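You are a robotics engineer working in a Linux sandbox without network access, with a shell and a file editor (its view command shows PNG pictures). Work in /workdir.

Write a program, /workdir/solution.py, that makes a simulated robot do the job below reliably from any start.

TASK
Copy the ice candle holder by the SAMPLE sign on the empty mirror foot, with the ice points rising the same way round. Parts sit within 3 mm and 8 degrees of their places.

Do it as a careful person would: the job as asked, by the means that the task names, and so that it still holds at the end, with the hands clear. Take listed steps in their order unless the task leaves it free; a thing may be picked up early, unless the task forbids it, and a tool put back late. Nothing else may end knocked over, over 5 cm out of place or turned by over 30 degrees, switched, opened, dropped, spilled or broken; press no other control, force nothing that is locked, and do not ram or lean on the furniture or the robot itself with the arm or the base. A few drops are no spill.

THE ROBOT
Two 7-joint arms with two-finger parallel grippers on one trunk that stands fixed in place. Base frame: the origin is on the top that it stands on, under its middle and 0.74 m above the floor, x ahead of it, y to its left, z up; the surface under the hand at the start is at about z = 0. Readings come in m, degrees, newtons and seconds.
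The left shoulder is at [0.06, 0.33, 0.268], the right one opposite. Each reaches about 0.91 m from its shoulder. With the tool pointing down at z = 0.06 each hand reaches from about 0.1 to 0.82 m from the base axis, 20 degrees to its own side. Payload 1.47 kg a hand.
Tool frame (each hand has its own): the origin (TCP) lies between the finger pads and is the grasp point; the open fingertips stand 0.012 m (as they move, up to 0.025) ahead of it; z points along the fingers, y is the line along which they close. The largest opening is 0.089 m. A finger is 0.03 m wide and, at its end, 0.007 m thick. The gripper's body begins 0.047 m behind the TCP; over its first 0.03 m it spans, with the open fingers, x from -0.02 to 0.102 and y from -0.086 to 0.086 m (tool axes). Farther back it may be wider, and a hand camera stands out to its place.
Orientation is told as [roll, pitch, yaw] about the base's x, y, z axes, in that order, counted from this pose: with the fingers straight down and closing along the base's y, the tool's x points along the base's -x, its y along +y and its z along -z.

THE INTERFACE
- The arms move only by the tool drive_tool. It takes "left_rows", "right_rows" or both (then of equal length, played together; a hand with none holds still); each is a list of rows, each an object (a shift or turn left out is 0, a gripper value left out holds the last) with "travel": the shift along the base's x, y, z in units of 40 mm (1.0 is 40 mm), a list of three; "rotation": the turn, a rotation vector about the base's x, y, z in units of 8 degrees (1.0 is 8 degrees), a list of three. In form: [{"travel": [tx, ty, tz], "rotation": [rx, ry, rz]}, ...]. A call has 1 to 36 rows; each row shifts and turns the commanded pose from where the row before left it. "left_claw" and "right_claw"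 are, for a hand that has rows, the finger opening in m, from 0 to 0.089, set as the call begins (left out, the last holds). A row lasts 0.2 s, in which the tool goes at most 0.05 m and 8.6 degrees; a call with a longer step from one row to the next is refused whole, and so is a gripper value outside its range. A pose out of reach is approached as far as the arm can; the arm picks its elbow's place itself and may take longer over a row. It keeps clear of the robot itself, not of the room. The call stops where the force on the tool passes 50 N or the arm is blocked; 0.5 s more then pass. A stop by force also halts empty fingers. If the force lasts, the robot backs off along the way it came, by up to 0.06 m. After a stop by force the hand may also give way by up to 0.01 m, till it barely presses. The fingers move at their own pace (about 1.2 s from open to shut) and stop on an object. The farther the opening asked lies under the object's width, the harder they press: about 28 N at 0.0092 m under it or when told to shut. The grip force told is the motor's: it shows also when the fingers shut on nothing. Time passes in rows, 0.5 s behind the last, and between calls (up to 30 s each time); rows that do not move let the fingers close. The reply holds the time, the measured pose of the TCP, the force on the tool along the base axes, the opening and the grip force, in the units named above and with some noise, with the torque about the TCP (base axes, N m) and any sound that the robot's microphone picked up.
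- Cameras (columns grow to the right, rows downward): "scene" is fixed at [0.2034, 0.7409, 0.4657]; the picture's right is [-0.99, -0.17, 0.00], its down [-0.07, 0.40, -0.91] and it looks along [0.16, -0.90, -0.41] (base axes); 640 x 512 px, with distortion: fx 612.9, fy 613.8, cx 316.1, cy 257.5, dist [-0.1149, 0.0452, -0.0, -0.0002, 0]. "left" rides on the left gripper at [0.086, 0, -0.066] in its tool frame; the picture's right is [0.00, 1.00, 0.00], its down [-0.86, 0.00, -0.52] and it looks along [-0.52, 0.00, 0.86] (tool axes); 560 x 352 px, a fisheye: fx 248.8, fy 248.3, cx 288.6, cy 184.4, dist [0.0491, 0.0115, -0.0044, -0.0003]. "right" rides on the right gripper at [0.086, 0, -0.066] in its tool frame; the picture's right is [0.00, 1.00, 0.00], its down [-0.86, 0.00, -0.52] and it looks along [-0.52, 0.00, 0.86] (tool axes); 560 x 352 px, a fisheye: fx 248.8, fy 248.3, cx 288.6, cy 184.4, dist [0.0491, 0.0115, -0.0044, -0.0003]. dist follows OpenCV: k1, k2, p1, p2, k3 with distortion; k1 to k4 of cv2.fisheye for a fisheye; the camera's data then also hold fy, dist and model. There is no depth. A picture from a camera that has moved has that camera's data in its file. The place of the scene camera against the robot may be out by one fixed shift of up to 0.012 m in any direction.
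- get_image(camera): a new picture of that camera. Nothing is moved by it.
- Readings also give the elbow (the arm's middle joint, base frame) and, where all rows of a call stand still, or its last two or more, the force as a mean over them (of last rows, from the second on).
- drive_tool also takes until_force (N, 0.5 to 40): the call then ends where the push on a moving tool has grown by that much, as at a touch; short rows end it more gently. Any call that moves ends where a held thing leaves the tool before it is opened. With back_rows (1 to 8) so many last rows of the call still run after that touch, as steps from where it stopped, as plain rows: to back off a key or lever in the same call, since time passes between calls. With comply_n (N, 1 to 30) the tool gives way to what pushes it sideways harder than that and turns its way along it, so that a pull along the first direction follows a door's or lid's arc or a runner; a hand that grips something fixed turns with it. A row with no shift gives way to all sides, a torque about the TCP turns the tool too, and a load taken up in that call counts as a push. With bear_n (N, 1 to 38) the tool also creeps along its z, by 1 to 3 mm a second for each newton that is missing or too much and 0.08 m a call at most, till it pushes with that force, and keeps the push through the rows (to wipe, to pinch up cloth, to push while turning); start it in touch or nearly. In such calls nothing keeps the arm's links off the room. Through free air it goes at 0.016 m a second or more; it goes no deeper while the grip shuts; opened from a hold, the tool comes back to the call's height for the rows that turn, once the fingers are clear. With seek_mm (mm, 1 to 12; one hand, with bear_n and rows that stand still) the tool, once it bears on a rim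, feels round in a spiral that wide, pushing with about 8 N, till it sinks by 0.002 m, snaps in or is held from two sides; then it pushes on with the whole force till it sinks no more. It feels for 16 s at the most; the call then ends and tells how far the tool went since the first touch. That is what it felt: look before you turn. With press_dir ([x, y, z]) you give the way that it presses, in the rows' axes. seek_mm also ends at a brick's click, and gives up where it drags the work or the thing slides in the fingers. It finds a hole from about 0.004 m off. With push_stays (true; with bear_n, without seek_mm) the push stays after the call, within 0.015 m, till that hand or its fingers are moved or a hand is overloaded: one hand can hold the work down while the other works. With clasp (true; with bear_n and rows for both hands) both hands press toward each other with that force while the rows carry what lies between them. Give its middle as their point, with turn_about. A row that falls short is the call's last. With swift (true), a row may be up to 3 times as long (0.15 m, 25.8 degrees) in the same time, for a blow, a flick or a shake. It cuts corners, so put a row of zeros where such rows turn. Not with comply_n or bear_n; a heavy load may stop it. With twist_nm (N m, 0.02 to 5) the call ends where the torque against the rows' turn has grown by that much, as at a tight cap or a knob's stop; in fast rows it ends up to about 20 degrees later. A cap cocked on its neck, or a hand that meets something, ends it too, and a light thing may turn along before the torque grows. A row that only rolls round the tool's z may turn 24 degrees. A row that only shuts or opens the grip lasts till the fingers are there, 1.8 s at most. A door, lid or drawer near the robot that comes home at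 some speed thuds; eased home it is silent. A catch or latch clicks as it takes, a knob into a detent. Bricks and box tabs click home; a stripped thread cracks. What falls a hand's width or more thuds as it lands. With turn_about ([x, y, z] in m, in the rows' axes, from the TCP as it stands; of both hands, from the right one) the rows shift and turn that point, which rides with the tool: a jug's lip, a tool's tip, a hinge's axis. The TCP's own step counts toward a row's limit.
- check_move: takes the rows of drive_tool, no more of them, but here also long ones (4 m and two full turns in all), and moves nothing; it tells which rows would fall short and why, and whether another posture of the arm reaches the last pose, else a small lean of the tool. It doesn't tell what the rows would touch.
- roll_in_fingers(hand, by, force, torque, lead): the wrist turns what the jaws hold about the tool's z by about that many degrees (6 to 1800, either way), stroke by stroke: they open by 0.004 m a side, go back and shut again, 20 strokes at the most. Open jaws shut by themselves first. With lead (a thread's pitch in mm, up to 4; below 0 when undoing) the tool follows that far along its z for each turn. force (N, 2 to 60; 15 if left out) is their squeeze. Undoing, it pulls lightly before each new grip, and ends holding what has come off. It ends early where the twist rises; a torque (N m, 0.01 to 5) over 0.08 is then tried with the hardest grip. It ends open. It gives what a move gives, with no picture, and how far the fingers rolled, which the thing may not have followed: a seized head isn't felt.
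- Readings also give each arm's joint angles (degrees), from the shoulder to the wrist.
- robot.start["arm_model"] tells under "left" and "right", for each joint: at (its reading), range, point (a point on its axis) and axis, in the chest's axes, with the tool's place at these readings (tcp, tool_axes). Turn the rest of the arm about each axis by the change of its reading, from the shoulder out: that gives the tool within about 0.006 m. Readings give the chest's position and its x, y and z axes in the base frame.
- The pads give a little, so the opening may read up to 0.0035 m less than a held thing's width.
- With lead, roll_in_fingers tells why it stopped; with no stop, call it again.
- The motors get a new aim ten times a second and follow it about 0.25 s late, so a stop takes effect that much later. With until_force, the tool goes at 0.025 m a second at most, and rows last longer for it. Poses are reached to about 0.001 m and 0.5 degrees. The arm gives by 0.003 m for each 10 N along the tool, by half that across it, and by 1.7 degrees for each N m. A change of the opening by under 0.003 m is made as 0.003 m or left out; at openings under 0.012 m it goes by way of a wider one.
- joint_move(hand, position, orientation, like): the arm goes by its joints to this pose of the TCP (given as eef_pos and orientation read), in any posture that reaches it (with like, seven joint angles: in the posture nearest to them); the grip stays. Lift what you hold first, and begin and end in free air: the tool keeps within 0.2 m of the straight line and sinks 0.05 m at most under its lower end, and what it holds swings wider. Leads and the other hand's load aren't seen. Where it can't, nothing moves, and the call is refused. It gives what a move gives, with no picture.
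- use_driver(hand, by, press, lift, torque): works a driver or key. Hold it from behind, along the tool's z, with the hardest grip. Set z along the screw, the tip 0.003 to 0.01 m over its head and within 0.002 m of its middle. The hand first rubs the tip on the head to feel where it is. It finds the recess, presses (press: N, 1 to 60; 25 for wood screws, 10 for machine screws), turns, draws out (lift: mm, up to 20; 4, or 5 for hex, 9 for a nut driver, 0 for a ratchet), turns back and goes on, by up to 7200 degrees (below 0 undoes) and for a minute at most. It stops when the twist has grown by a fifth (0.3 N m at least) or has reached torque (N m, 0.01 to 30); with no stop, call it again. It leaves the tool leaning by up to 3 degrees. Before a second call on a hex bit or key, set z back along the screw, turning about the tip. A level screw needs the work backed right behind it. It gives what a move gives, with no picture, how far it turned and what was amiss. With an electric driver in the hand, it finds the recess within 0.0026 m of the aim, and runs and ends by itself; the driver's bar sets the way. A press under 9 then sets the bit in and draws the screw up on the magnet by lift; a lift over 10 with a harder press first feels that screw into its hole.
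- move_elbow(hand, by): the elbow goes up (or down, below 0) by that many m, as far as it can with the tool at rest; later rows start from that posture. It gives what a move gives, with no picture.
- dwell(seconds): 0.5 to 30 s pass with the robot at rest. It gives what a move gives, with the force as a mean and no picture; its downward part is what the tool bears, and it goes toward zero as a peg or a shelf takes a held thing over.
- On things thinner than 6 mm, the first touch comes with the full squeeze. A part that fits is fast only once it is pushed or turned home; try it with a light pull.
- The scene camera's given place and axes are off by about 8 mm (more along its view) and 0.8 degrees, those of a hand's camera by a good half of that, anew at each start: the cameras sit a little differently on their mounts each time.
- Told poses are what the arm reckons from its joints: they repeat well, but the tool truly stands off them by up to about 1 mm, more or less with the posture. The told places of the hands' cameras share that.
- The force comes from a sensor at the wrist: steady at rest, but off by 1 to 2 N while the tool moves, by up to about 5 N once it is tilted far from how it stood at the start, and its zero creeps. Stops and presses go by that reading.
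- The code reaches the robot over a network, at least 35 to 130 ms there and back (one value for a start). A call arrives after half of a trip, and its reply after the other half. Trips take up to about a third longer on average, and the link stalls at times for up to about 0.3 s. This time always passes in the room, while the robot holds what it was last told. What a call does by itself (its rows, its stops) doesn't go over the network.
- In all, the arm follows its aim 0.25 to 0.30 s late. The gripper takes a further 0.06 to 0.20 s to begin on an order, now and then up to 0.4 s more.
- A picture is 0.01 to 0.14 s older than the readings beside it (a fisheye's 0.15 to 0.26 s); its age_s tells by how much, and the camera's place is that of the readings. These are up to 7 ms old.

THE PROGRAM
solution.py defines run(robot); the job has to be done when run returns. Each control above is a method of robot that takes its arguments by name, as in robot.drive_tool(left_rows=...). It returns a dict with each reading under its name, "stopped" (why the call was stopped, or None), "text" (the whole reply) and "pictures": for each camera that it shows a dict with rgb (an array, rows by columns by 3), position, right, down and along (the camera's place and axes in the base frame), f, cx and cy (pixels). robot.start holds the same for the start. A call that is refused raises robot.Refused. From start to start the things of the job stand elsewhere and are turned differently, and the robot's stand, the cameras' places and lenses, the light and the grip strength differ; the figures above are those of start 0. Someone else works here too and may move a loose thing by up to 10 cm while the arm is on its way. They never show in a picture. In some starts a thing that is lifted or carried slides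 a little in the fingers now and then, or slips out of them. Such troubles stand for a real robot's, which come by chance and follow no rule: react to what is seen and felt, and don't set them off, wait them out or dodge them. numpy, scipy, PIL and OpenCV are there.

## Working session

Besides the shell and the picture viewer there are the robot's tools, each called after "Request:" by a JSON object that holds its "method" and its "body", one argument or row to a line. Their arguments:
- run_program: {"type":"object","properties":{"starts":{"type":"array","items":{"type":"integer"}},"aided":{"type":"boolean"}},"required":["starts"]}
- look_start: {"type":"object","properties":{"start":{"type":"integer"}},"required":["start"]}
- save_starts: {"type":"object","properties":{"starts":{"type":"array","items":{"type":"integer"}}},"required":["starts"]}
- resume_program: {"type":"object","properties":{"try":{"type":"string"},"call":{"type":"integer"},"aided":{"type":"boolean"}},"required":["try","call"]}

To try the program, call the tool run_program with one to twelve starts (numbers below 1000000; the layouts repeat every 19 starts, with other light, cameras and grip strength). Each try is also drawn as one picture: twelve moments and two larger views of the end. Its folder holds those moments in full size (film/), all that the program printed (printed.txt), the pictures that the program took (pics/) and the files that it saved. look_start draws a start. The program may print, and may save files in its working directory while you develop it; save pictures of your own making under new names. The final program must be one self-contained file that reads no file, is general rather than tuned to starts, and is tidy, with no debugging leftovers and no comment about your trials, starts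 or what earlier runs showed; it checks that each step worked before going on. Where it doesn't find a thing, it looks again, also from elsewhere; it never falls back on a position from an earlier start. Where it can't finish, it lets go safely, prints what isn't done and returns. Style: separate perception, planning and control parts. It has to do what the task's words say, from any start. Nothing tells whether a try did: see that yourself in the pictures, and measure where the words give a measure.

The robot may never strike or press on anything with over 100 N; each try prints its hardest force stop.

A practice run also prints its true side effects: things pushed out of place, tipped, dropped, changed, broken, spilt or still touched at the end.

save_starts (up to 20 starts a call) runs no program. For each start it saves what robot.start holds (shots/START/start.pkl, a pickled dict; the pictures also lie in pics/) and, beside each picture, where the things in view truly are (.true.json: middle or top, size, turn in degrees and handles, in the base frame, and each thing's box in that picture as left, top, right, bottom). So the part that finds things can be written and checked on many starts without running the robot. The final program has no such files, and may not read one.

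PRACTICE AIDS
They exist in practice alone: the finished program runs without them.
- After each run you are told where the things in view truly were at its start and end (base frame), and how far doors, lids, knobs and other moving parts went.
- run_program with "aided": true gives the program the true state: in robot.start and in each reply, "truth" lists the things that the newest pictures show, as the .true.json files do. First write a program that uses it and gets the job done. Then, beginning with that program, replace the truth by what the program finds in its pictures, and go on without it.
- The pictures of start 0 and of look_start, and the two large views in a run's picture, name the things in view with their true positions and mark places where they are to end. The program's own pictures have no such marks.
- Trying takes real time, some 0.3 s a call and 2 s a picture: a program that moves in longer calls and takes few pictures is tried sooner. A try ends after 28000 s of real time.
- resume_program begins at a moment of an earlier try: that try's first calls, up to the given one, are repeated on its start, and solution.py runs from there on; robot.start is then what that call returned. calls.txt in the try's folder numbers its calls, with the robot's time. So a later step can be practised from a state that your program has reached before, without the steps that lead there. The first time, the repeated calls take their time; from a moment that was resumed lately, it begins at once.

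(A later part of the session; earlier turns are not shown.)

Request:
{"method": "run_program", "body": {
  "starts": [2,3,4,5,6,7],
  "aided": true
}}

```text
start 2: the program ran to its end; ended at 560 s after 300 calls; force stops 0; side effects: none; picture: runs/008_start2/film.png
truly, at the start (base frame, m): empty mirror foot middle [0.325, -0.096, 0.02], turned -89.0 degrees; stemmed candle cup middle [0.442, -0.139, 0.039], turned -177.0 degrees; purple tea light middle [0.433, -0.307, 0.028], turned -104.0 degrees; clear ice point middle [0.145, 0.068, 0.01], turned 122.0 degrees; teal ice point middle [0.145, 0.103, 0.01], turned -82.0 degrees; clear ice point middle [0.154, -0.291, 0.033], turned -178.0 degrees; teal ice point middle [0.144, -0.017, 0.039], turned -180.0 degrees; clear ice point middle [0.264, -0.342, 0.057], turned -89.0 degrees; teal ice point middle [0.262, -0.222, 0.063], turned -89.0 degrees; finished ice candle holder middle [0.413, 0.07, 0.064], turned -89.0 degrees; blue project board middle [0.335, -0.096, 0.004], turned -89.0 degrees; goblet stand middle [0.377, -0.23, 0.018], turned -89.0 degrees; sample sign middle [0.298, 0.099, 0.022], turned -89.0 degrees; right ice rack middle [0.263, -0.282, 0.016], turned -89.0 degrees; left ice rack middle [0.223, 0.068, 0.016], turned -89.0 degrees
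truly, at the end (base frame, m): empty mirror foot middle [0.325, -0.096, 0.02], turned -89.0 degrees; stemmed candle cup middle [0.442, -0.139, 0.039], turned -177.0 degrees; purple tea light middle [0.433, -0.307, 0.028], turned -104.0 degrees; clear ice point middle [0.145, 0.068, 0.01], turned 122.0 degrees; teal ice point middle [0.145, 0.103, 0.01], turned -82.0 degrees; clear ice point middle [0.154, -0.291, 0.033], turned -178.0 degrees; teal ice point middle [0.144, -0.017, 0.039], turned -180.0 degrees; clear ice point middle [0.264, -0.342, 0.057], turned -89.0 degrees; teal ice point middle [0.262, -0.222, 0.063], turned -89.0 degrees; goblet stand middle [0.377, -0.23, 0.018], turned -89.0 degrees; right ice rack middle [0.263, -0.282, 0.016], turned -89.0 degrees; red tape gun middle [0.112, 0.599, 0.029], turned 10.0 degrees
0.45] [33.6 -61.8 17.7 167.6 26.6 62.1 -42.1]
  489 v102 elbow now [-0.13 0.47 0.46] [38.9 -60.5 12.9 167.9 21.4 60.1 -37.9] [0.28 -0.06 0.20]
  496 v105 elbow left [-0.17 0.29 0.46] [0.20 -57.1 46.9 155.6 28.2 64.1 46.1]
  498 v105 elbow now [-0.08 0.40 0.52] [34.3 -40.8 17.0 157.0 -3.8 57.7 73.5] [-0.24 0.00 0.28]
  511 v108 elbow right [0.03 -0.49 0.51] [67.8 -41.3 -39.2 149.6 -10.9 70.0 -104.4]
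  512 v108 elbow now [-0.02 -0.42 0.54] [42.8 -33.1 -17.5 149.9 4.4 69.0 -119.1] [-0.10 -0.25 -0.25]
  522 v112 elbow right [-0.17 -0.28 0.45] [-3.2 -59.9 49.3 155.2 31.8 66.0 43.1]
  524 v112 elbow now [-0.04 -0.43 0.53] [45.8 -39.2 6.3 156.7 -12.3 58.8 80.9] [-0.33 -0.01 0.31]
  528 v114 survey foot 0.7613
  528 v114 found 42 mm cle at [455.2 -148.6 22.5] tilt 98.2 | err [310.2 -216.6 12.5] true tilt 90
  528 v114 found 54 mm tea at [144.7 102.2 10.0] tilt 91.1 | err [-0.30 -0.83 -0.00] true tilt 90
  528 v114 found 66 mm cle at [154.6 -289.8 33.0] tilt 0.0 | err [0.60 1.2 0.00] true tilt 0 yawerr 3
  528 v114 found 78 mm tea at [144.0 -16.9 39.0] tilt 0.0 | err [-0.04 0.09 0.00] true tilt 0 yawerr 1
  528 v114 found 90 mm cle at [263.4 -341.6 57.0] tilt 0.0 | err [-0.60 0.42 -0.00] true tilt 0 yawerr 1
  528 v114 found 102 mm te at [262.0 -221.2 63.0] tilt 0.0 | err [-0.02 0.81 0.00] true tilt 0 yawerr 3
  528 v114 found candle cu at [149.9 67.3 14.1] tilt 71.3 | err [-292.1 206.3 -24.9] true tilt 0
  528 v114 found tea light at [433.7 -306.6 27.5] tilt 0.0 | err [0.68 0.38 -0.50] true tilt 0
  528 v114 found mirror fo at [325.3 -95.3 20.1] tilt 0.0 | err [0.29 0.72 0.13] true tilt 0
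  528 v114 plan 54 mm teal ice point stand 0 None
  528 v114 plan 54 mm teal ice point lay 0 None
  546 v114 elbow right [-0.00 -0.41 0.55] [31.8 -26.4 -39.5 118.9 -16.6 82.5 15.8]
  547 v114 elbow now [-0.00 -0.40 0.55] [27.0 -24.9 -36.0 119.1 -14.5 81.8 13.8] [-0.13 0.24 -0.07]
  547 v114 plan candle cup stand 160 left stand cost 7.77 open 0.050 len 0.014 pick [183.0 64.7 35.9] yaw 176 lean [-0.00 -21.3] place [335.5 170.6 77.0] yaw -148 lean [-0.00 50.0]
  551 v115 close 0.8114 0.2701 candle cu at [149.8 65.4 13.3] tilt 70.3 | err [-292.2 204.4 -25.7] true tilt 0 up [-0.94 0.06 0.34]
  554 v116 close 0.7038 0.1682 candle cu at [150.1 65.4 12.7] tilt 74.1 | err [-291.9 204.4 -26.3] true tilt 0 up [-0.96 0.01 0.27]
  554 v116 TROUBLE the candle cup is no longer where it was
Setback: the candle cup is no longer where it was.






























real 526 s, 117 pictures

start 3: the program ran to its end; ended at 690 s after 420 calls; force stops 0; side effects: none; picture: runs/008_start3/film.png
truly, at the start (base frame, m): empty mirror foot middle [0.363, 0.015, 0.02], turned -90.0 degrees; stemmed candle cup middle [0.365, -0.214, 0.039], turned 98.0 degrees; purple tea light middle [0.482, -0.243, 0.028], turned -142.0 degrees; clear ice point middle [0.194, 0.119, 0.021], turned -3.0 degrees; teal ice point middle [0.196, 0.255, 0.027], turned 131.0 degrees; clear ice point middle [0.201, -0.136, 0.033], turned 173.0 degrees; teal ice point middle [0.264, 0.078, 0.047], turned -156.0 degrees; clear ice point middle [0.298, -0.23, 0.057], turned -90.0 degrees; teal ice point middle [0.298, -0.11, 0.063], turned -90.0 degrees; finished ice candle holder middle [0.453, 0.18, 0.064], turned -90.0 degrees; goblet stand middle [0.413, -0.12, 0.018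], turned -90.0 degrees; sample sign middle [0.338, 0.21, 0.022], turned -90.0 degrees; right ice rack middle [0.298, -0.17, 0.016], turned -90.0 degrees; left ice rack middle [0.263, 0.18, 0.016], turned -90.0 degrees; blue project board middle [0.373, 0.015, 0.004], turned -90.0 degrees
truly, at the end (base frame, m): empty mirror foot middle [0.363, 0.015, 0.02], turned -90.0 degrees; stemmed candle cup middle [0.365, -0.214, 0.039], turned 98.0 degrees; purple tea light middle [0.482, -0.243, 0.028], turned -142.0 degrees; clear ice point middle [0.322, 0.039, 0.04], turned -30.0 degrees; teal ice point middle [0.363, 0.063, 0.046], turned 150.0 degrees; clear ice point middle [0.404, 0.039, 0.052], turned 150.0 degrees; teal ice point middle [0.404, -0.01, 0.058], turned -150.0 degrees; clear ice point middle [0.363, -0.033, 0.064], turned -90.0 degrees; teal ice point middle [0.321, -0.009, 0.07], turned -90.0 degrees; finished ice candle holder middle [0.453, 0.18, 0.064], turned -90.0 degrees; sample sign middle [0.338, 0.21, 0.022], turned -90.0 degrees; right ice rack middle [0.298, -0.17, 0.016], turned -90.0 degrees; left ice rack middle [0.263, 0.18, 0.016], turned -90.0 degrees
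9 -0.73 -0.23] 0.01293 0.6973
  641 v127 seated? 90 mm cle at [363.1 -32.7 63.0] tilt 0.0 | err [0.05 0.33 -1.0] true tilt 0 yawerr 0 0.4535 1.391 0.5565 [0.59]
  641 v127 plan 102 mm teal ice point seat 1080 right seat cost 0.82 open 0.038 len 0.022 pick [297.8 -109.9 105.0] yaw -115 lean [0.00 0.00] place [321.4 -8.8 111.0] yaw -120 lean [0.00 0.00]
  644 v128 close 0.8799 0.5399 102 mm te at [297.3 -110.0 63.0] tilt 0.0 | err [-0.68 -0.01 -0.00] true tilt 0 yawerr -1 up [0.00 0.00 1.0]
  647 v129 close 0.8539 0.5064 102 mm te at [298.3 -110.0 63.1] tilt 0.0 | err [0.27 0.03 0.11] true tilt 0 yawerr -1 up [-0.00 0.00 1.0]
  654 v129 grip 0.02 0.02 [-0.07 0.27 0.20] [-0.20 0.40 0.90]
  659 v130 in hand [0.06 0.23 -0.89] [0.14 0.25 0.00] 0.6042 0.6042 0.02 102 mm te at [322.1 -9.1 188.7] tilt 0.2 | err [0.06 -0.07 0.69] true tilt 0 yawerr -1
  659 v130 foot [0.21 -0.01 0.31] 0.1249 0.6916
  661 v131 in hand [0.09 -0.07 -0.13] [0.14 -0.06 -0.01] 0.5944 0.5944 0.02 102 mm te at [322.0 -8.8 91.1] tilt 0.3 | err [-0.05 0.16 1.1] true tilt 0 yawerr -1
  661 v131 foot [0.01 0.58 -0.12] -0.172 0.6562
  666 v131 stopped  [-0.50 -0.10 1.4] [-0.07 -0.01 -0.01]
  666 v131 down [-0.43 -0.54 1.8]
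  670 v132 foot [0.12 0.02 0.03] 0.1498 0.7443
  670 v132 seated? 102 mm te at [321.8 -8.3 69.2] tilt 0.0 | err [0.78 0.70 -0.80] true tilt 0 yawerr 0 0.6207 1.136 0.6294 [0.77]
  683 v135 foot [-0.31 -0.49 0.22] -0.07119 0.6277
  683 v135 seated? 42 mm cle at [321.2 39.3 39.4] tilt 0.0 | err [-0.76 0.26 -0.58] true tilt 0 yawerr 0 0.2758 1.64 0.2268 [0.32]
  683 v135 seated? 54 mm tea at [362.7 63.4 45.4] tilt 0.0 | err [-0.29 0.44 -0.58] true tilt 0 yawerr 0 0.4279 1.588 0.3621 [0.80]
  683 v135 seated? 66 mm cle at [404.4 39.6 51.4] tilt 0.0 | err [0.38 0.61 -0.58] true tilt 0 yawerr 0 0.3909 2.212 0.4247 [0.41]
  683 v135 seated? 78 mm tea at [404.6 -8.4 57.4] tilt 0.0 | err [0.59 1.6 -0.58] true tilt 0 yawerr 0 0.499 1.368 0.3467 [0.63]
  683 v135 seated? 90 mm cle at [363.1 -32.6 63.4] tilt 0.0 | err [0.12 0.44 -0.58] true tilt 0 yawerr 0 0.4025 1.998 0.4089 [0.46]
  683 v135 seated? 102 mm te at [321.4 -8.7 69.4] tilt 0.0 | err [0.45 0.26 -0.58] true tilt 0 yawerr 0 0.4465 1.623 0.2691 [0.78]
  683 v135 seated? candle cup nowhere 0.1768 2.159 0.6435 [0.02]
  683 v135 seated? tea light at [483.8 -242.8 27.5] tilt 0.0 | err [1.8 0.20 -0.50] true tilt 0 0.1297 1.627 0.306 [0.05]
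not seated: ['candle cup', 'tea light']






























real 612 s, 136 pictures

start 4: the program ran to its end; ended at 717 s after 413 calls; force stops 0; side effects: none; picture: runs/008_start4/film.png
truly, at the start (base frame, m): empty mirror foot middle [0.363, 0.013, 0.02], turned -89.0 degrees; stemmed candle cup middle [0.406, -0.254, 0.039], turned 162.0 degrees; purple tea light middle [0.496, -0.242, 0.028], turned 53.0 degrees; clear ice point middle [0.304, 0.136, 0.029], turned -13.0 degrees; teal ice point middle [0.277, 0.314, 0.035], turned -116.0 degrees; clear ice point middle [0.224, -0.157, 0.041], turned 3.0 degrees; teal ice point middle [0.221, 0.114, 0.047], turned -19.0 degrees; clear ice point middle [0.301, -0.233, 0.057], turned -89.0 degrees; teal ice point middle [0.299, -0.113, 0.063], turned -89.0 degrees; finished ice candle holder middle [0.451, 0.179, 0.064], turned -89.0 degrees; sample sign middle [0.336, 0.207, 0.022], turned -89.0 degrees; goblet stand middle [0.415, -0.122, 0.018], turned -89.0 degrees; left ice rack middle [0.261, 0.177, 0.016], turned -89.0 degrees; right ice rack middle [0.3, -0.173, 0.016], turned -89.0 degrees; blue project board middle [0.373, 0.013, 0.004], turned -89.0 degrees
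truly, at the end (base frame, m): empty mirror foot middle [0.363, 0.013, 0.02], turned -89.0 degrees; stemmed candle cup middle [0.399, -0.267, 0.023], turned 177.0 degrees; purple tea light middle [0.496, -0.242, 0.028], turned 53.0 degrees; clear ice point middle [0.321, 0.036, 0.04], turned 31.0 degrees; teal ice point middle [0.363, 0.061, 0.046], turned -90.0 degrees; clear ice point middle [0.224, -0.157, 0.041], turned 3.0 degrees; teal ice point middle [0.405, -0.011, 0.058], turned -30.0 degrees; clear ice point middle [0.428, -0.208, 0.053], turned -60.0 degrees; teal ice point middle [0.248, 0.031, 0.059], turned -90.0 degrees; finished ice candle holder middle [0.451, 0.179, 0.064], turned -89.0 degrees; sample sign middle [0.336, 0.207, 0.022], turned -89.0 degrees; right ice rack middle [0.3, -0.173, 0.016], turned -89.0 degrees; left ice rack middle [0.261, 0.177, 0.016], turned -89.0 degrees
64.6 45.1]
  665 v134 elbow now [-0.05 0.43 0.53] [46.0 -39.3 6.1 156.8 -12.4 58.7 80.9] [0.03 -0.05 0.13]
  670 v136 survey foot 0.595
  670 v136 found 42 mm cle at [321.5 36.7 39.0] tilt 0.0 | err [0.47 0.71 -1.0] true tilt 0 yawerr -1
  670 v136 found 54 mm tea at [362.9 61.0 45.0] tilt 0.0 | err [-0.13 0.00 -1.0] true tilt 0 yawerr 0
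  670 v136 found 66 mm cle at [397.4 -265.9 18.1] tilt 87.0 | err [173.4 -108.9 -22.9] true tilt 0 yawerr -12
  670 v136 found 78 mm tea at [405.0 -10.7 57.0] tilt 0.0 | err [-0.05 0.30 -1.0] true tilt 0 yawerr 0
  670 v136 found 90 mm cle at [427.3 -208.1 53.0] tilt 0.0 | err [-0.68 -0.13 0.00] true tilt 0 yawerr 4
  670 v136 found 102 mm te at [247.5 -38.1 59.0] tilt 0.0 | err [0.55 0.87 0.00] true tilt 0 yawerr -2
  670 v136 found candle cu at [223.7 -155.8 48.9] tilt 173.7 | err [-175.3 111.2 25.9] true tilt 71
  670 v136 found tea light at [496.2 -243.0 27.5] tilt 0.0 | err [0.15 -0.97 -0.50] true tilt 0
  670 v136 found mirror fo at [363.2 13.0 19.7] tilt 0.0 | err [0.21 0.00 -0.28] true tilt 0
  670 v136 plan candle cup seat 0 None
  670 v136 plan candle cup stand 0 None
  670 v136 plan candle cup lay 0 None
  670 v136 plan 102 mm teal ice point stand 7896 left stand cost 0.82 open 0.038 len 0.022 pick [247.5 -38.1 101.0] yaw 58 lean [0.00 0.00] place [248.0 32.0 101.0] yaw 60 lean [0.00 0.00]
  686 v137 close 0.9001 0.6968 102 mm te at [247.9 -38.4 59.0] tilt 0.0 | err [0.94 0.58 0.02] true tilt 0 yawerr -0 up [0.00 -0.00 1.00]
  689 v138 close 0.8349 0.6431 102 mm te at [247.6 -38.4 59.1] tilt 0.0 | err [0.60 0.64 0.15] true tilt 0 yawerr 0 up [0.00 -0.00 1.00]
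  696 v138 grip 0.0199 0.02 [0.40 0.06 0.16] [0.20 -0.10 -0.30]
  701 v139 in hand [-0.86 0.55 -0.80] [0.08 0.07 0.00] 0.6996 0.6996 0.0199 102 mm te at [247.9 33.3 188.1] tilt 0.1 | err [0.88 1.3 1.1] true tilt 0 yawerr 0
  703 v140 in hand [0.09 -0.05 -0.30] [0.08 -0.24 -0.00] 0.7141 0.7141 0.0199 102 mm te at [247.9 31.7 78.9] tilt 0.2 | err [-0.07 0.74 0.87] true tilt 0 yawerr 0
  707 v140 stopped  [0.00 0.10 0.10] [0.04 0.02 0.00]
  707 v140 down [-0.13 -0.61 1.5]
  711 v141 plan candle cup seat 0 None
  711 v141 plan candle cup stand 0 None
  711 v141 plan candle cup lay 0 None
Setback: neither hand can take the candle cup.
  716 v141 elbow left [-0.00 0.42 0.54] [35.7 -28.4 -42.0 119.3 -18.8 82.7 17.7]
  717 v141 elbow now [0.00 0.35 0.56] [6.3 -21.0 -20.0 119.9 -7.2 79.8 6.7] [-0.20 0.12 -0.60]






























real 646 s, 142 pictures

start 5: the program ran to its end; ended at 733 s after 487 calls; force stops 0; side effects: none; picture: runs/008_start5/film.png
truly, at the start (base frame, m): empty mirror foot middle [0.405, -0.014, 0.02], turned 87.0 degrees; stemmed candle cup middle [0.464, -0.29, 0.039], turned -57.0 degrees; purple tea light middle [0.511, -0.131, 0.028], turned -126.0 degrees; clear ice point middle [0.177, 0.153, 0.01], turned 101.0 degrees; teal ice point middle [0.241, 0.284, 0.035], turned 135.0 degrees; clear ice point middle [0.227, -0.201, 0.041], turned 168.0 degrees; teal ice point middle [0.223, 0.075, 0.047], turned -49.0 degrees; clear ice point middle [0.315, -0.267, 0.057], turned -87.0 degrees; teal ice point middle [0.308, -0.147, 0.063], turned -87.0 degrees; goblet stand middle [0.424, -0.151, 0.018], turned -87.0 degrees; right ice rack middle [0.312, -0.207, 0.016], turned -87.0 degrees; finished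 ice candle holder middle [0.446, 0.151, 0.064], turned -87.0 degrees; blue project board middle [0.376, -0.018, 0.004], turned -87.0 degrees; sample sign middle [0.33, 0.174, 0.022], turned -87.0 degrees; left ice rack middle [0.256, 0.14, 0.016], turned -87.0 degrees
truly, at the end (base frame, m): empty mirror foot middle [0.405, -0.015, 0.02], turned 87.0 degrees; stemmed candle cup middle [0.464, -0.29, 0.039], turned -57.0 degrees; purple tea light middle [0.511, -0.131, 0.028], turned -126.0 degrees; clear ice point middle [0.364, 0.012, 0.04], turned 147.0 degrees; teal ice point middle [0.407, 0.033, 0.046], turned 87.0 degrees; clear ice point middle [0.227, -0.201, 0.041], turned 168.0 degrees; teal ice point middle [0.445, -0.04, 0.058], turned -33.0 degrees; clear ice point middle [0.315, -0.267, 0.057], turned -87.0 degrees; teal ice point middle [0.308, -0.147, 0.063], turned -87.0 degrees; right ice rack middle [0.312, -0.207, 0.016], turned -87.0 degrees; finished ice candle holder middle [0.446, 0.151, 0.064], turned -87.0 degrees; sample sign middle [0.33, 0.174, 0.022], turned -87.0 degrees; goblet stand middle [0.424, -0.151, 0.018], turned -87.0 degrees; red tape gun middle [0.162, 0.649, 0.029], turned 10.0 degrees
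.10 -0.02 -0.13]
  687 v130 elbow right [0.03 -0.49 0.52] [66.7 -40.5 -38.2 149.6 -10.0 69.8 -105.2]
  688 v130 elbow now [-0.02 -0.41 0.54] [37.9 -32.1 -12.9 149.7 6.9 69.3 -121.4] [-0.00 0.05 0.00]
  691 v131 elbow right [-0.15 -0.44 0.45] [31.7 -61.8 19.1 167.2 28.1 63.0 -44.1]
  692 v131 elbow now [-0.13 -0.46 0.46] [36.7 -60.7 14.8 167.6 23.4 61.0 -40.2] [0.08 -0.24 -0.15]
  700 v134 elbow right [-0.17 -0.28 0.45] [-1.9 -58.7 48.3 155.3 30.2 65.4 44.6]
  702 v134 elbow now [-0.06 -0.41 0.53] [38.4 -40.0 13.2 156.9 -7.0 58.1 76.5] [-0.01 0.12 0.28]
  706 v136 survey foot 0.5625
  706 v136 found 42 mm cle at [364.4 12.0 39.7] tilt 0.0 | err [0.40 -0.02 -0.33] true tilt 0 yawerr 0
  706 v136 found 54 mm tea at [407.1 34.0 45.7] tilt 0.0 | err [0.05 1.0 -0.33] true tilt 0 yawerr 0
  706 v136 found 66 mm cle at [213.0 -219.6 12.6] tilt 97.4 | err [-14.0 -18.6 -28.4] true tilt 0 yawerr -29
  706 v136 found 78 mm tea at [445.2 -39.9 57.7] tilt 0.0 | err [0.19 0.13 -0.33] true tilt 0 yawerr 0
  706 v136 found 90 mm cle at [315.6 -267.4 57.0] tilt 0.0 | err [0.59 -0.36 -0.00] true tilt 0 yawerr -3
  706 v136 found 102 mm te at [308.7 -146.9 63.0] tilt 0.0 | err [0.70 0.06 0.00] true tilt 0 yawerr 5
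  706 v136 found candle cu at [228.7 -199.9 50.0] tilt 170.3 | err [-235.3 90.1 11.0] true tilt 0
  706 v136 found tea light at [512.3 -130.1 27.5] tilt 0.0 | err [1.3 0.92 -0.50] true tilt 0
  706 v136 found mirror fo at [404.8 -13.9 20.4] tilt 0.0 | err [-0.20 1.1 0.42] true tilt 0
  706 v136 plan candle cup seat 0 None
  706 v136 plan candle cup stand 0 None
  706 v136 plan candle cup lay 0 None
  706 v136 plan 66 mm clear ice point stand 0 None
  706 v136 check right 12 right hand would fall short: row 4, 5, 6, 7, 8 (row 4: joint 2, 4 at its end (1 is at the shoulder); short by 0.012 m and 7.0 degr
  706 v136 check right 12 right hand would fall short: row 5, 6, 7 (row 5: joint 2, 4 at its end (1 is at the shoulder); short by 0.02 m and 0.0 degrees; an
  721 v136 plan 66 mm clear ice point lay 880 left lay cost 7.30 open 0.041 len 0.028 pick [204.5 -227.3 30.6] yaw -131 lean [4.3 7.4] place [251.0 -64.0 37.3] yaw 180 lean [0.00 -0.00]
  727 v137 close 0.2236 0.007764 66 mm cle at [213.3 -217.4 15.1] tilt 89.4 | err [-13.7 -16.4 -25.9] true tilt 0 yawerr 12 up [-1.00 0.03 0.01]
  727 v137 TROUBLE the 66 mm clear ice point is no longer where it was
Setback: the 66 mm clear ice point is no longer where it was.






























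real 706 s, 138 pictures

start 6: the program ran to its end; ended at 681 s after 386 calls; force stops 0; side effects: none; picture: runs/008_start6/film.png
truly, at the start (base frame, m): empty mirror foot middle [0.324, -0.02, 0.02], turned -89.0 degrees; stemmed candle cup middle [0.336, -0.279, 0.039], turned 1.0 degrees; purple tea light middle [0.456, -0.289, 0.028], turned -78.0 degrees; clear ice point middle [0.142, 0.109, 0.021], turned -87.0 degrees; teal ice point middle [0.118, 0.218, 0.027], turned 97.0 degrees; clear ice point middle [0.214, -0.162, 0.041], turned 10.0 degrees; teal ice point middle [0.157, 0.016, 0.039], turned -102.0 degrees; clear ice point middle [0.261, -0.266, 0.057], turned -89.0 degrees; teal ice point middle [0.26, -0.146, 0.063], turned -89.0 degrees; finished ice candle holder middle [0.412, 0.146, 0.064], turned -89.0 degrees; goblet stand middle [0.375, -0.155, 0.018], turned -89.0 degrees; sample sign middle [0.297, 0.174, 0.022], turned -89.0 degrees; right ice rack middle [0.261, -0.206, 0.016], turned -89.0 degrees; blue project board middle [0.334, -0.02, 0.004], turned -89.0 degrees; left ice rack middle [0.222, 0.144, 0.016], turned -89.0 degrees
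truly, at the end (base frame, m): empty mirror foot middle [0.324, -0.02, 0.02], turned -89.0 degrees; stemmed candle cup middle [0.336, -0.279, 0.039], turned 1.0 degrees; purple tea light middle [0.456, -0.289, 0.028], turned -78.0 degrees; clear ice point middle [0.282, 0.003, 0.04], turned -90.0 degrees; teal ice point middle [0.323, 0.027, 0.046], turned 151.0 degrees; clear ice point middle [0.365, 0.004, 0.052], turned 31.0 degrees; teal ice point middle [0.365, -0.044, 0.058], turned -150.0 degrees; clear ice point middle [0.324, -0.068, 0.064], turned -151.0 degrees; teal ice point middle [0.283, -0.045, 0.07], turned -90.0 degrees; finished ice candle holder middle [0.412, 0.146, 0.064], turned -89.0 degrees; right ice rack middle [0.26, -0.206, 0.016], turned -89.0 degrees; sample sign middle [0.297, 0.174, 0.022], turned -89.0 degrees; goblet stand middle [0.375, -0.155, 0.018], turned -89.0 degrees
 tilt 0.0 | err [-0.60 -1.6 -0.40] true tilt 0 yawerr 1 0.3668 1.267 0.3598 [0.01]
  631 v123 plan 102 mm teal ice point seat 1080 right seat cost 0.73 open 0.038 len 0.022 pick [258.3 -146.4 105.0] yaw -108 lean [0.00 0.00] place [281.8 -45.6 111.6] yaw -120 lean [0.00 -0.00]
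  636 v124 close 0.7863 0.6643 102 mm te at [258.8 -147.2 63.0] tilt 0.0 | err [-1.2 -1.2 0.02] true tilt 0 yawerr -1 up [-0.00 0.00 1.00]
  639 v125 close 0.781 0.5303 102 mm te at [259.2 -147.2 63.1] tilt 0.0 | err [-0.76 -1.2 0.15] true tilt 0 yawerr -3 up [-0.00 0.00 1.00]
  646 v125 grip 0.0201 0.02 [-0.14 0.19 0.66] [-0.80 0.20 0.60]
  650 v126 in hand [-0.43 0.46 -1.1] [-0.04 -0.04 -0.01] 0.6972 0.6972 0.0201 102 mm te at [281.5 -46.1 189.5] tilt 0.1 | err [-0.46 -2.1 1.5] true tilt 0 yawerr -0
  650 v126 foot [-0.03 0.05 -0.23] 0.2333 0.715
  653 v127 in hand [0.19 0.02 -0.38] [0.07 -0.23 -0.01] 0.6384 0.6384 0.0201 102 mm te at [282.1 -46.1 91.1] tilt 0.4 | err [0.06 -2.1 1.1] true tilt 0 yawerr -1
  653 v127 foot [0.12 -0.75 -0.03] -0.3558 0.5854
  658 v127 stopped  [-1.0 -0.40 1.5] [-0.05 -0.06 0.01]
  658 v127 down [0.58 -0.25 1.8]
  662 v128 foot [-0.10 0.26 -0.34] 0.1928 0.6925
  662 v128 seated? 102 mm te at [281.8 -46.1 69.0] tilt 0.0 | err [-1.2 -1.1 -1.0] true tilt 0 yawerr 0 0.6464 1.301 0.3632 [0.90]
  675 v131 foot [-0.49 0.59 0.26] 0.05081 0.619
  675 v131 seated? 42 mm cle at [281.2 2.4 39.3] tilt 0.0 | err [-0.83 -0.58 -0.75] true tilt 0 yawerr 0 0.3458 1.566 0.4806 [0.42]
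  675 v131 seated? 54 mm tea at [322.7 26.6 45.3] tilt 0.0 | err [-0.34 -0.43 -0.75] true tilt 0 yawerr -1 0.51 1.349 0.6722 [0.91]
  675 v131 seated? 66 mm cle at [364.3 2.7 51.3] tilt 0.0 | err [-0.69 -1.3 -0.75] true tilt 0 yawerr -1 0.4385 1.529 0.424 [0.52]
  675 v131 seated? 78 mm tea at [364.5 -45.3 57.3] tilt 0.0 | err [-0.51 -1.3 -0.75] true tilt 0 yawerr 0 0.5936 1.371 0.1558 [0.76]
  675 v131 seated? 90 mm cle at [323.0 -69.4 63.3] tilt 0.0 | err [-1.00 -1.4 -0.75] true tilt 0 yawerr 1 0.4762 1.816 0.2856 [0.53]
  675 v131 seated? 102 mm te at [281.3 -45.6 69.3] tilt 0.0 | err [-1.7 -0.58 -0.75] true tilt 0 yawerr 0 0.586 2.019 0.08974 [0.83]
  675 v131 seated? candle cu at [335.2 -278.4 38.5] tilt 0.0 | err [-0.85 0.63 -0.50] true tilt 0 0.2052 4.387 0.9022 [0.06]
  675 v131 seated? tea light at [454.6 -290.6 27.5] tilt 0.0 | err [-1.4 -1.6 -0.50] true tilt 0 0.1313 1.852 0.3344 [0.03]
not seated: ['candle cup', 'tea light']






























real 648 s, 132 pictures

start 7: the program ran to its end; ended at 714 s after 437 calls; force stops 0; side effects: none; picture: runs/008_start7/film.png
truly, at the start (base frame, m): empty mirror foot middle [0.364, 0.022, 0.02], turned -90.0 degrees; stemmed candle cup middle [0.388, -0.271, 0.039], turned -115.0 degrees; purple tea light middle [0.478, -0.269, 0.028], turned 20.0 degrees; clear ice point middle [0.181, 0.173, 0.021], turned 47.0 degrees; teal ice point middle [0.245, 0.297, 0.035], turned 103.0 degrees; clear ice point middle [0.233, -0.167, 0.041], turned 46.0 degrees; teal ice point middle [0.25, 0.079, 0.047], turned 103.0 degrees; clear ice point middle [0.299, -0.223, 0.057], turned -90.0 degrees; teal ice point middle [0.299, -0.103, 0.063], turned -90.0 degrees; finished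 ice candle holder middle [0.454, 0.187, 0.064], turned -90.0 degrees; goblet stand middle [0.414, -0.113, 0.018], turned -90.0 degrees; sample sign middle [0.339, 0.217, 0.022], turned -90.0 degrees; right ice rack middle [0.299, -0.163, 0.016], turned -90.0 degrees; left ice rack middle [0.264, 0.187, 0.016], turned -90.0 degrees; blue project board middle [0.374, 0.022, 0.004], turned -90.0 degrees
truly, at the end (base frame, m): empty mirror foot middle [0.364, 0.022, 0.02], turned -90.0 degrees; stemmed candle cup middle [0.388, -0.271, 0.039], turned -115.0 degrees; purple tea light middle [0.478, -0.269, 0.028], turned 20.0 degrees; clear ice point middle [0.322, 0.046, 0.04], turned 30.0 degrees; teal ice point middle [0.364, 0.07, 0.046], turned 90.0 degrees; clear ice point middle [0.233, -0.167, 0.041], turned 46.0 degrees; teal ice point middle [0.405, -0.002, 0.058], turned 91.0 degrees; clear ice point middle [0.393, -0.219, 0.053], turned -90.0 degrees; teal ice point middle [0.248, 0.044, 0.059], turned -90.0 degrees; finished ice candle holder middle [0.454, 0.187, 0.064], turned -90.0 degrees; sample sign middle [0.339, 0.217, 0.022], turned -90.0 degrees; left ice rack middle [0.264, 0.187, 0.016], turned -90.0 degrees; right ice rack middle [0.299, -0.163, 0.016], turned -90.0 degrees
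up [-0.00 0.00 1.00]
  635 v125 close 0.9151 0.6225 102 mm te at [248.1 -39.1 59.1] tilt 0.0 | err [0.10 -0.06 0.09] true tilt 0 yawerr -0 up [-0.00 0.00 1.00]
  642 v125 grip 0.0201 0.02 [0.30 -0.24 0.12] [0.00 0.30 0.60]
  646 v126 in hand [-0.25 0.15 -1.3] [0.24 0.02 0.00] 0.6263 0.6263 0.0201 102 mm te at [248.1 43.3 189.6] tilt 0.3 | err [0.05 -0.74 1.6] true tilt 1 yawerr 0
  649 v127 in hand [-0.01 -0.16 -0.27] [0.17 -0.23 0.00] 0.6079 0.6079 0.0201 102 mm te at [247.5 44.1 79.4] tilt 0.5 | err [0.54 0.14 1.4] true tilt 1 yawerr 0
  652 v127 stopped  [0.30 0.30 0.90] [-0.08 0.05 0.00]
  652 v127 down [0.03 -0.16 1.4]
  657 v128 plan candle cup seat 0 None
  657 v128 plan candle cup stand 0 None
  657 v128 plan candle cup lay 0 None
Setback: neither hand can take the candle cup.
  671 v133 elbow right [-0.17 -0.29 0.46] [0.00 -57.2 47.1 155.7 28.5 64.1 46.2]
  673 v133 elbow now [-0.07 -0.41 0.52] [35.1 -40.6 16.3 157.1 -4.4 57.6 74.3] [-0.03 0.07 -0.17]
  686 v136 elbow left [0.03 0.50 0.51] [69.4 -42.1 -40.3 149.7 -12.4 70.1 -102.8]
  687 v136 elbow now [-0.01 0.43 0.54] [47.7 -34.0 -21.5 150.0 1.6 68.6 -116.1] [-0.15 -0.30 -0.44]
  698 v140 elbow left [-0.17 0.29 0.46] [-0.60 -57.6 47.5 155.7 28.9 64.2 45.4]
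  699 v140 elbow now [-0.09 0.40 0.52] [30.8 -41.6 20.3 157.2 -1.2 57.3 71.2] [0.47 -0.15 -0.23]
  704 v142 survey foot 0.6072
  704 v142 found 42 mm cle at [321.9 45.7 39.5] tilt 0.0 | err [-0.07 -0.27 -0.52] true tilt 0 yawerr -0
  704 v142 found 54 mm tea at [363.5 69.7 45.5] tilt 0.0 | err [-0.49 -0.27 -0.52] true tilt 0 yawerr -0
  704 v142 found 66 mm cle at [506.0 157.7 17.5] tilt 86.9 | err [273.0 324.7 -23.5] true tilt 0 yawerr -3
  704 v142 found 78 mm tea at [405.1 -2.3 57.5] tilt 0.0 | err [0.06 -0.28 -0.52] true tilt 0 yawerr -1
  704 v142 found 90 mm cle at [393.0 -220.2 53.0] tilt 0.0 | err [-0.02 -1.2 0.00] true tilt 0 yawerr -1
  704 v142 found 102 mm te at [248.1 43.6 59.0] tilt 0.0 | err [0.11 -0.37 0.00] true tilt 0 yawerr -0
  704 v142 found candle cu at [233.4 -167.2 50.3] tilt 175.4 | err [-154.6 103.8 11.3] true tilt 0
  704 v142 found tea light at [478.8 -270.0 27.5] tilt 0.0 | err [0.84 -1.0 -0.50] true tilt 0
  704 v142 found mirror fo at [363.5 21.7 20.2] tilt 0.0 | err [-0.50 -0.27 0.23] true tilt 0
  704 v142 plan candle cup seat 0 None
  704 v142 plan candle cup stand 0 None
  704 v142 plan candle cup lay 0 None
Setback: neither hand can take the candle cup.






























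real 651 s, 143 pictures
```

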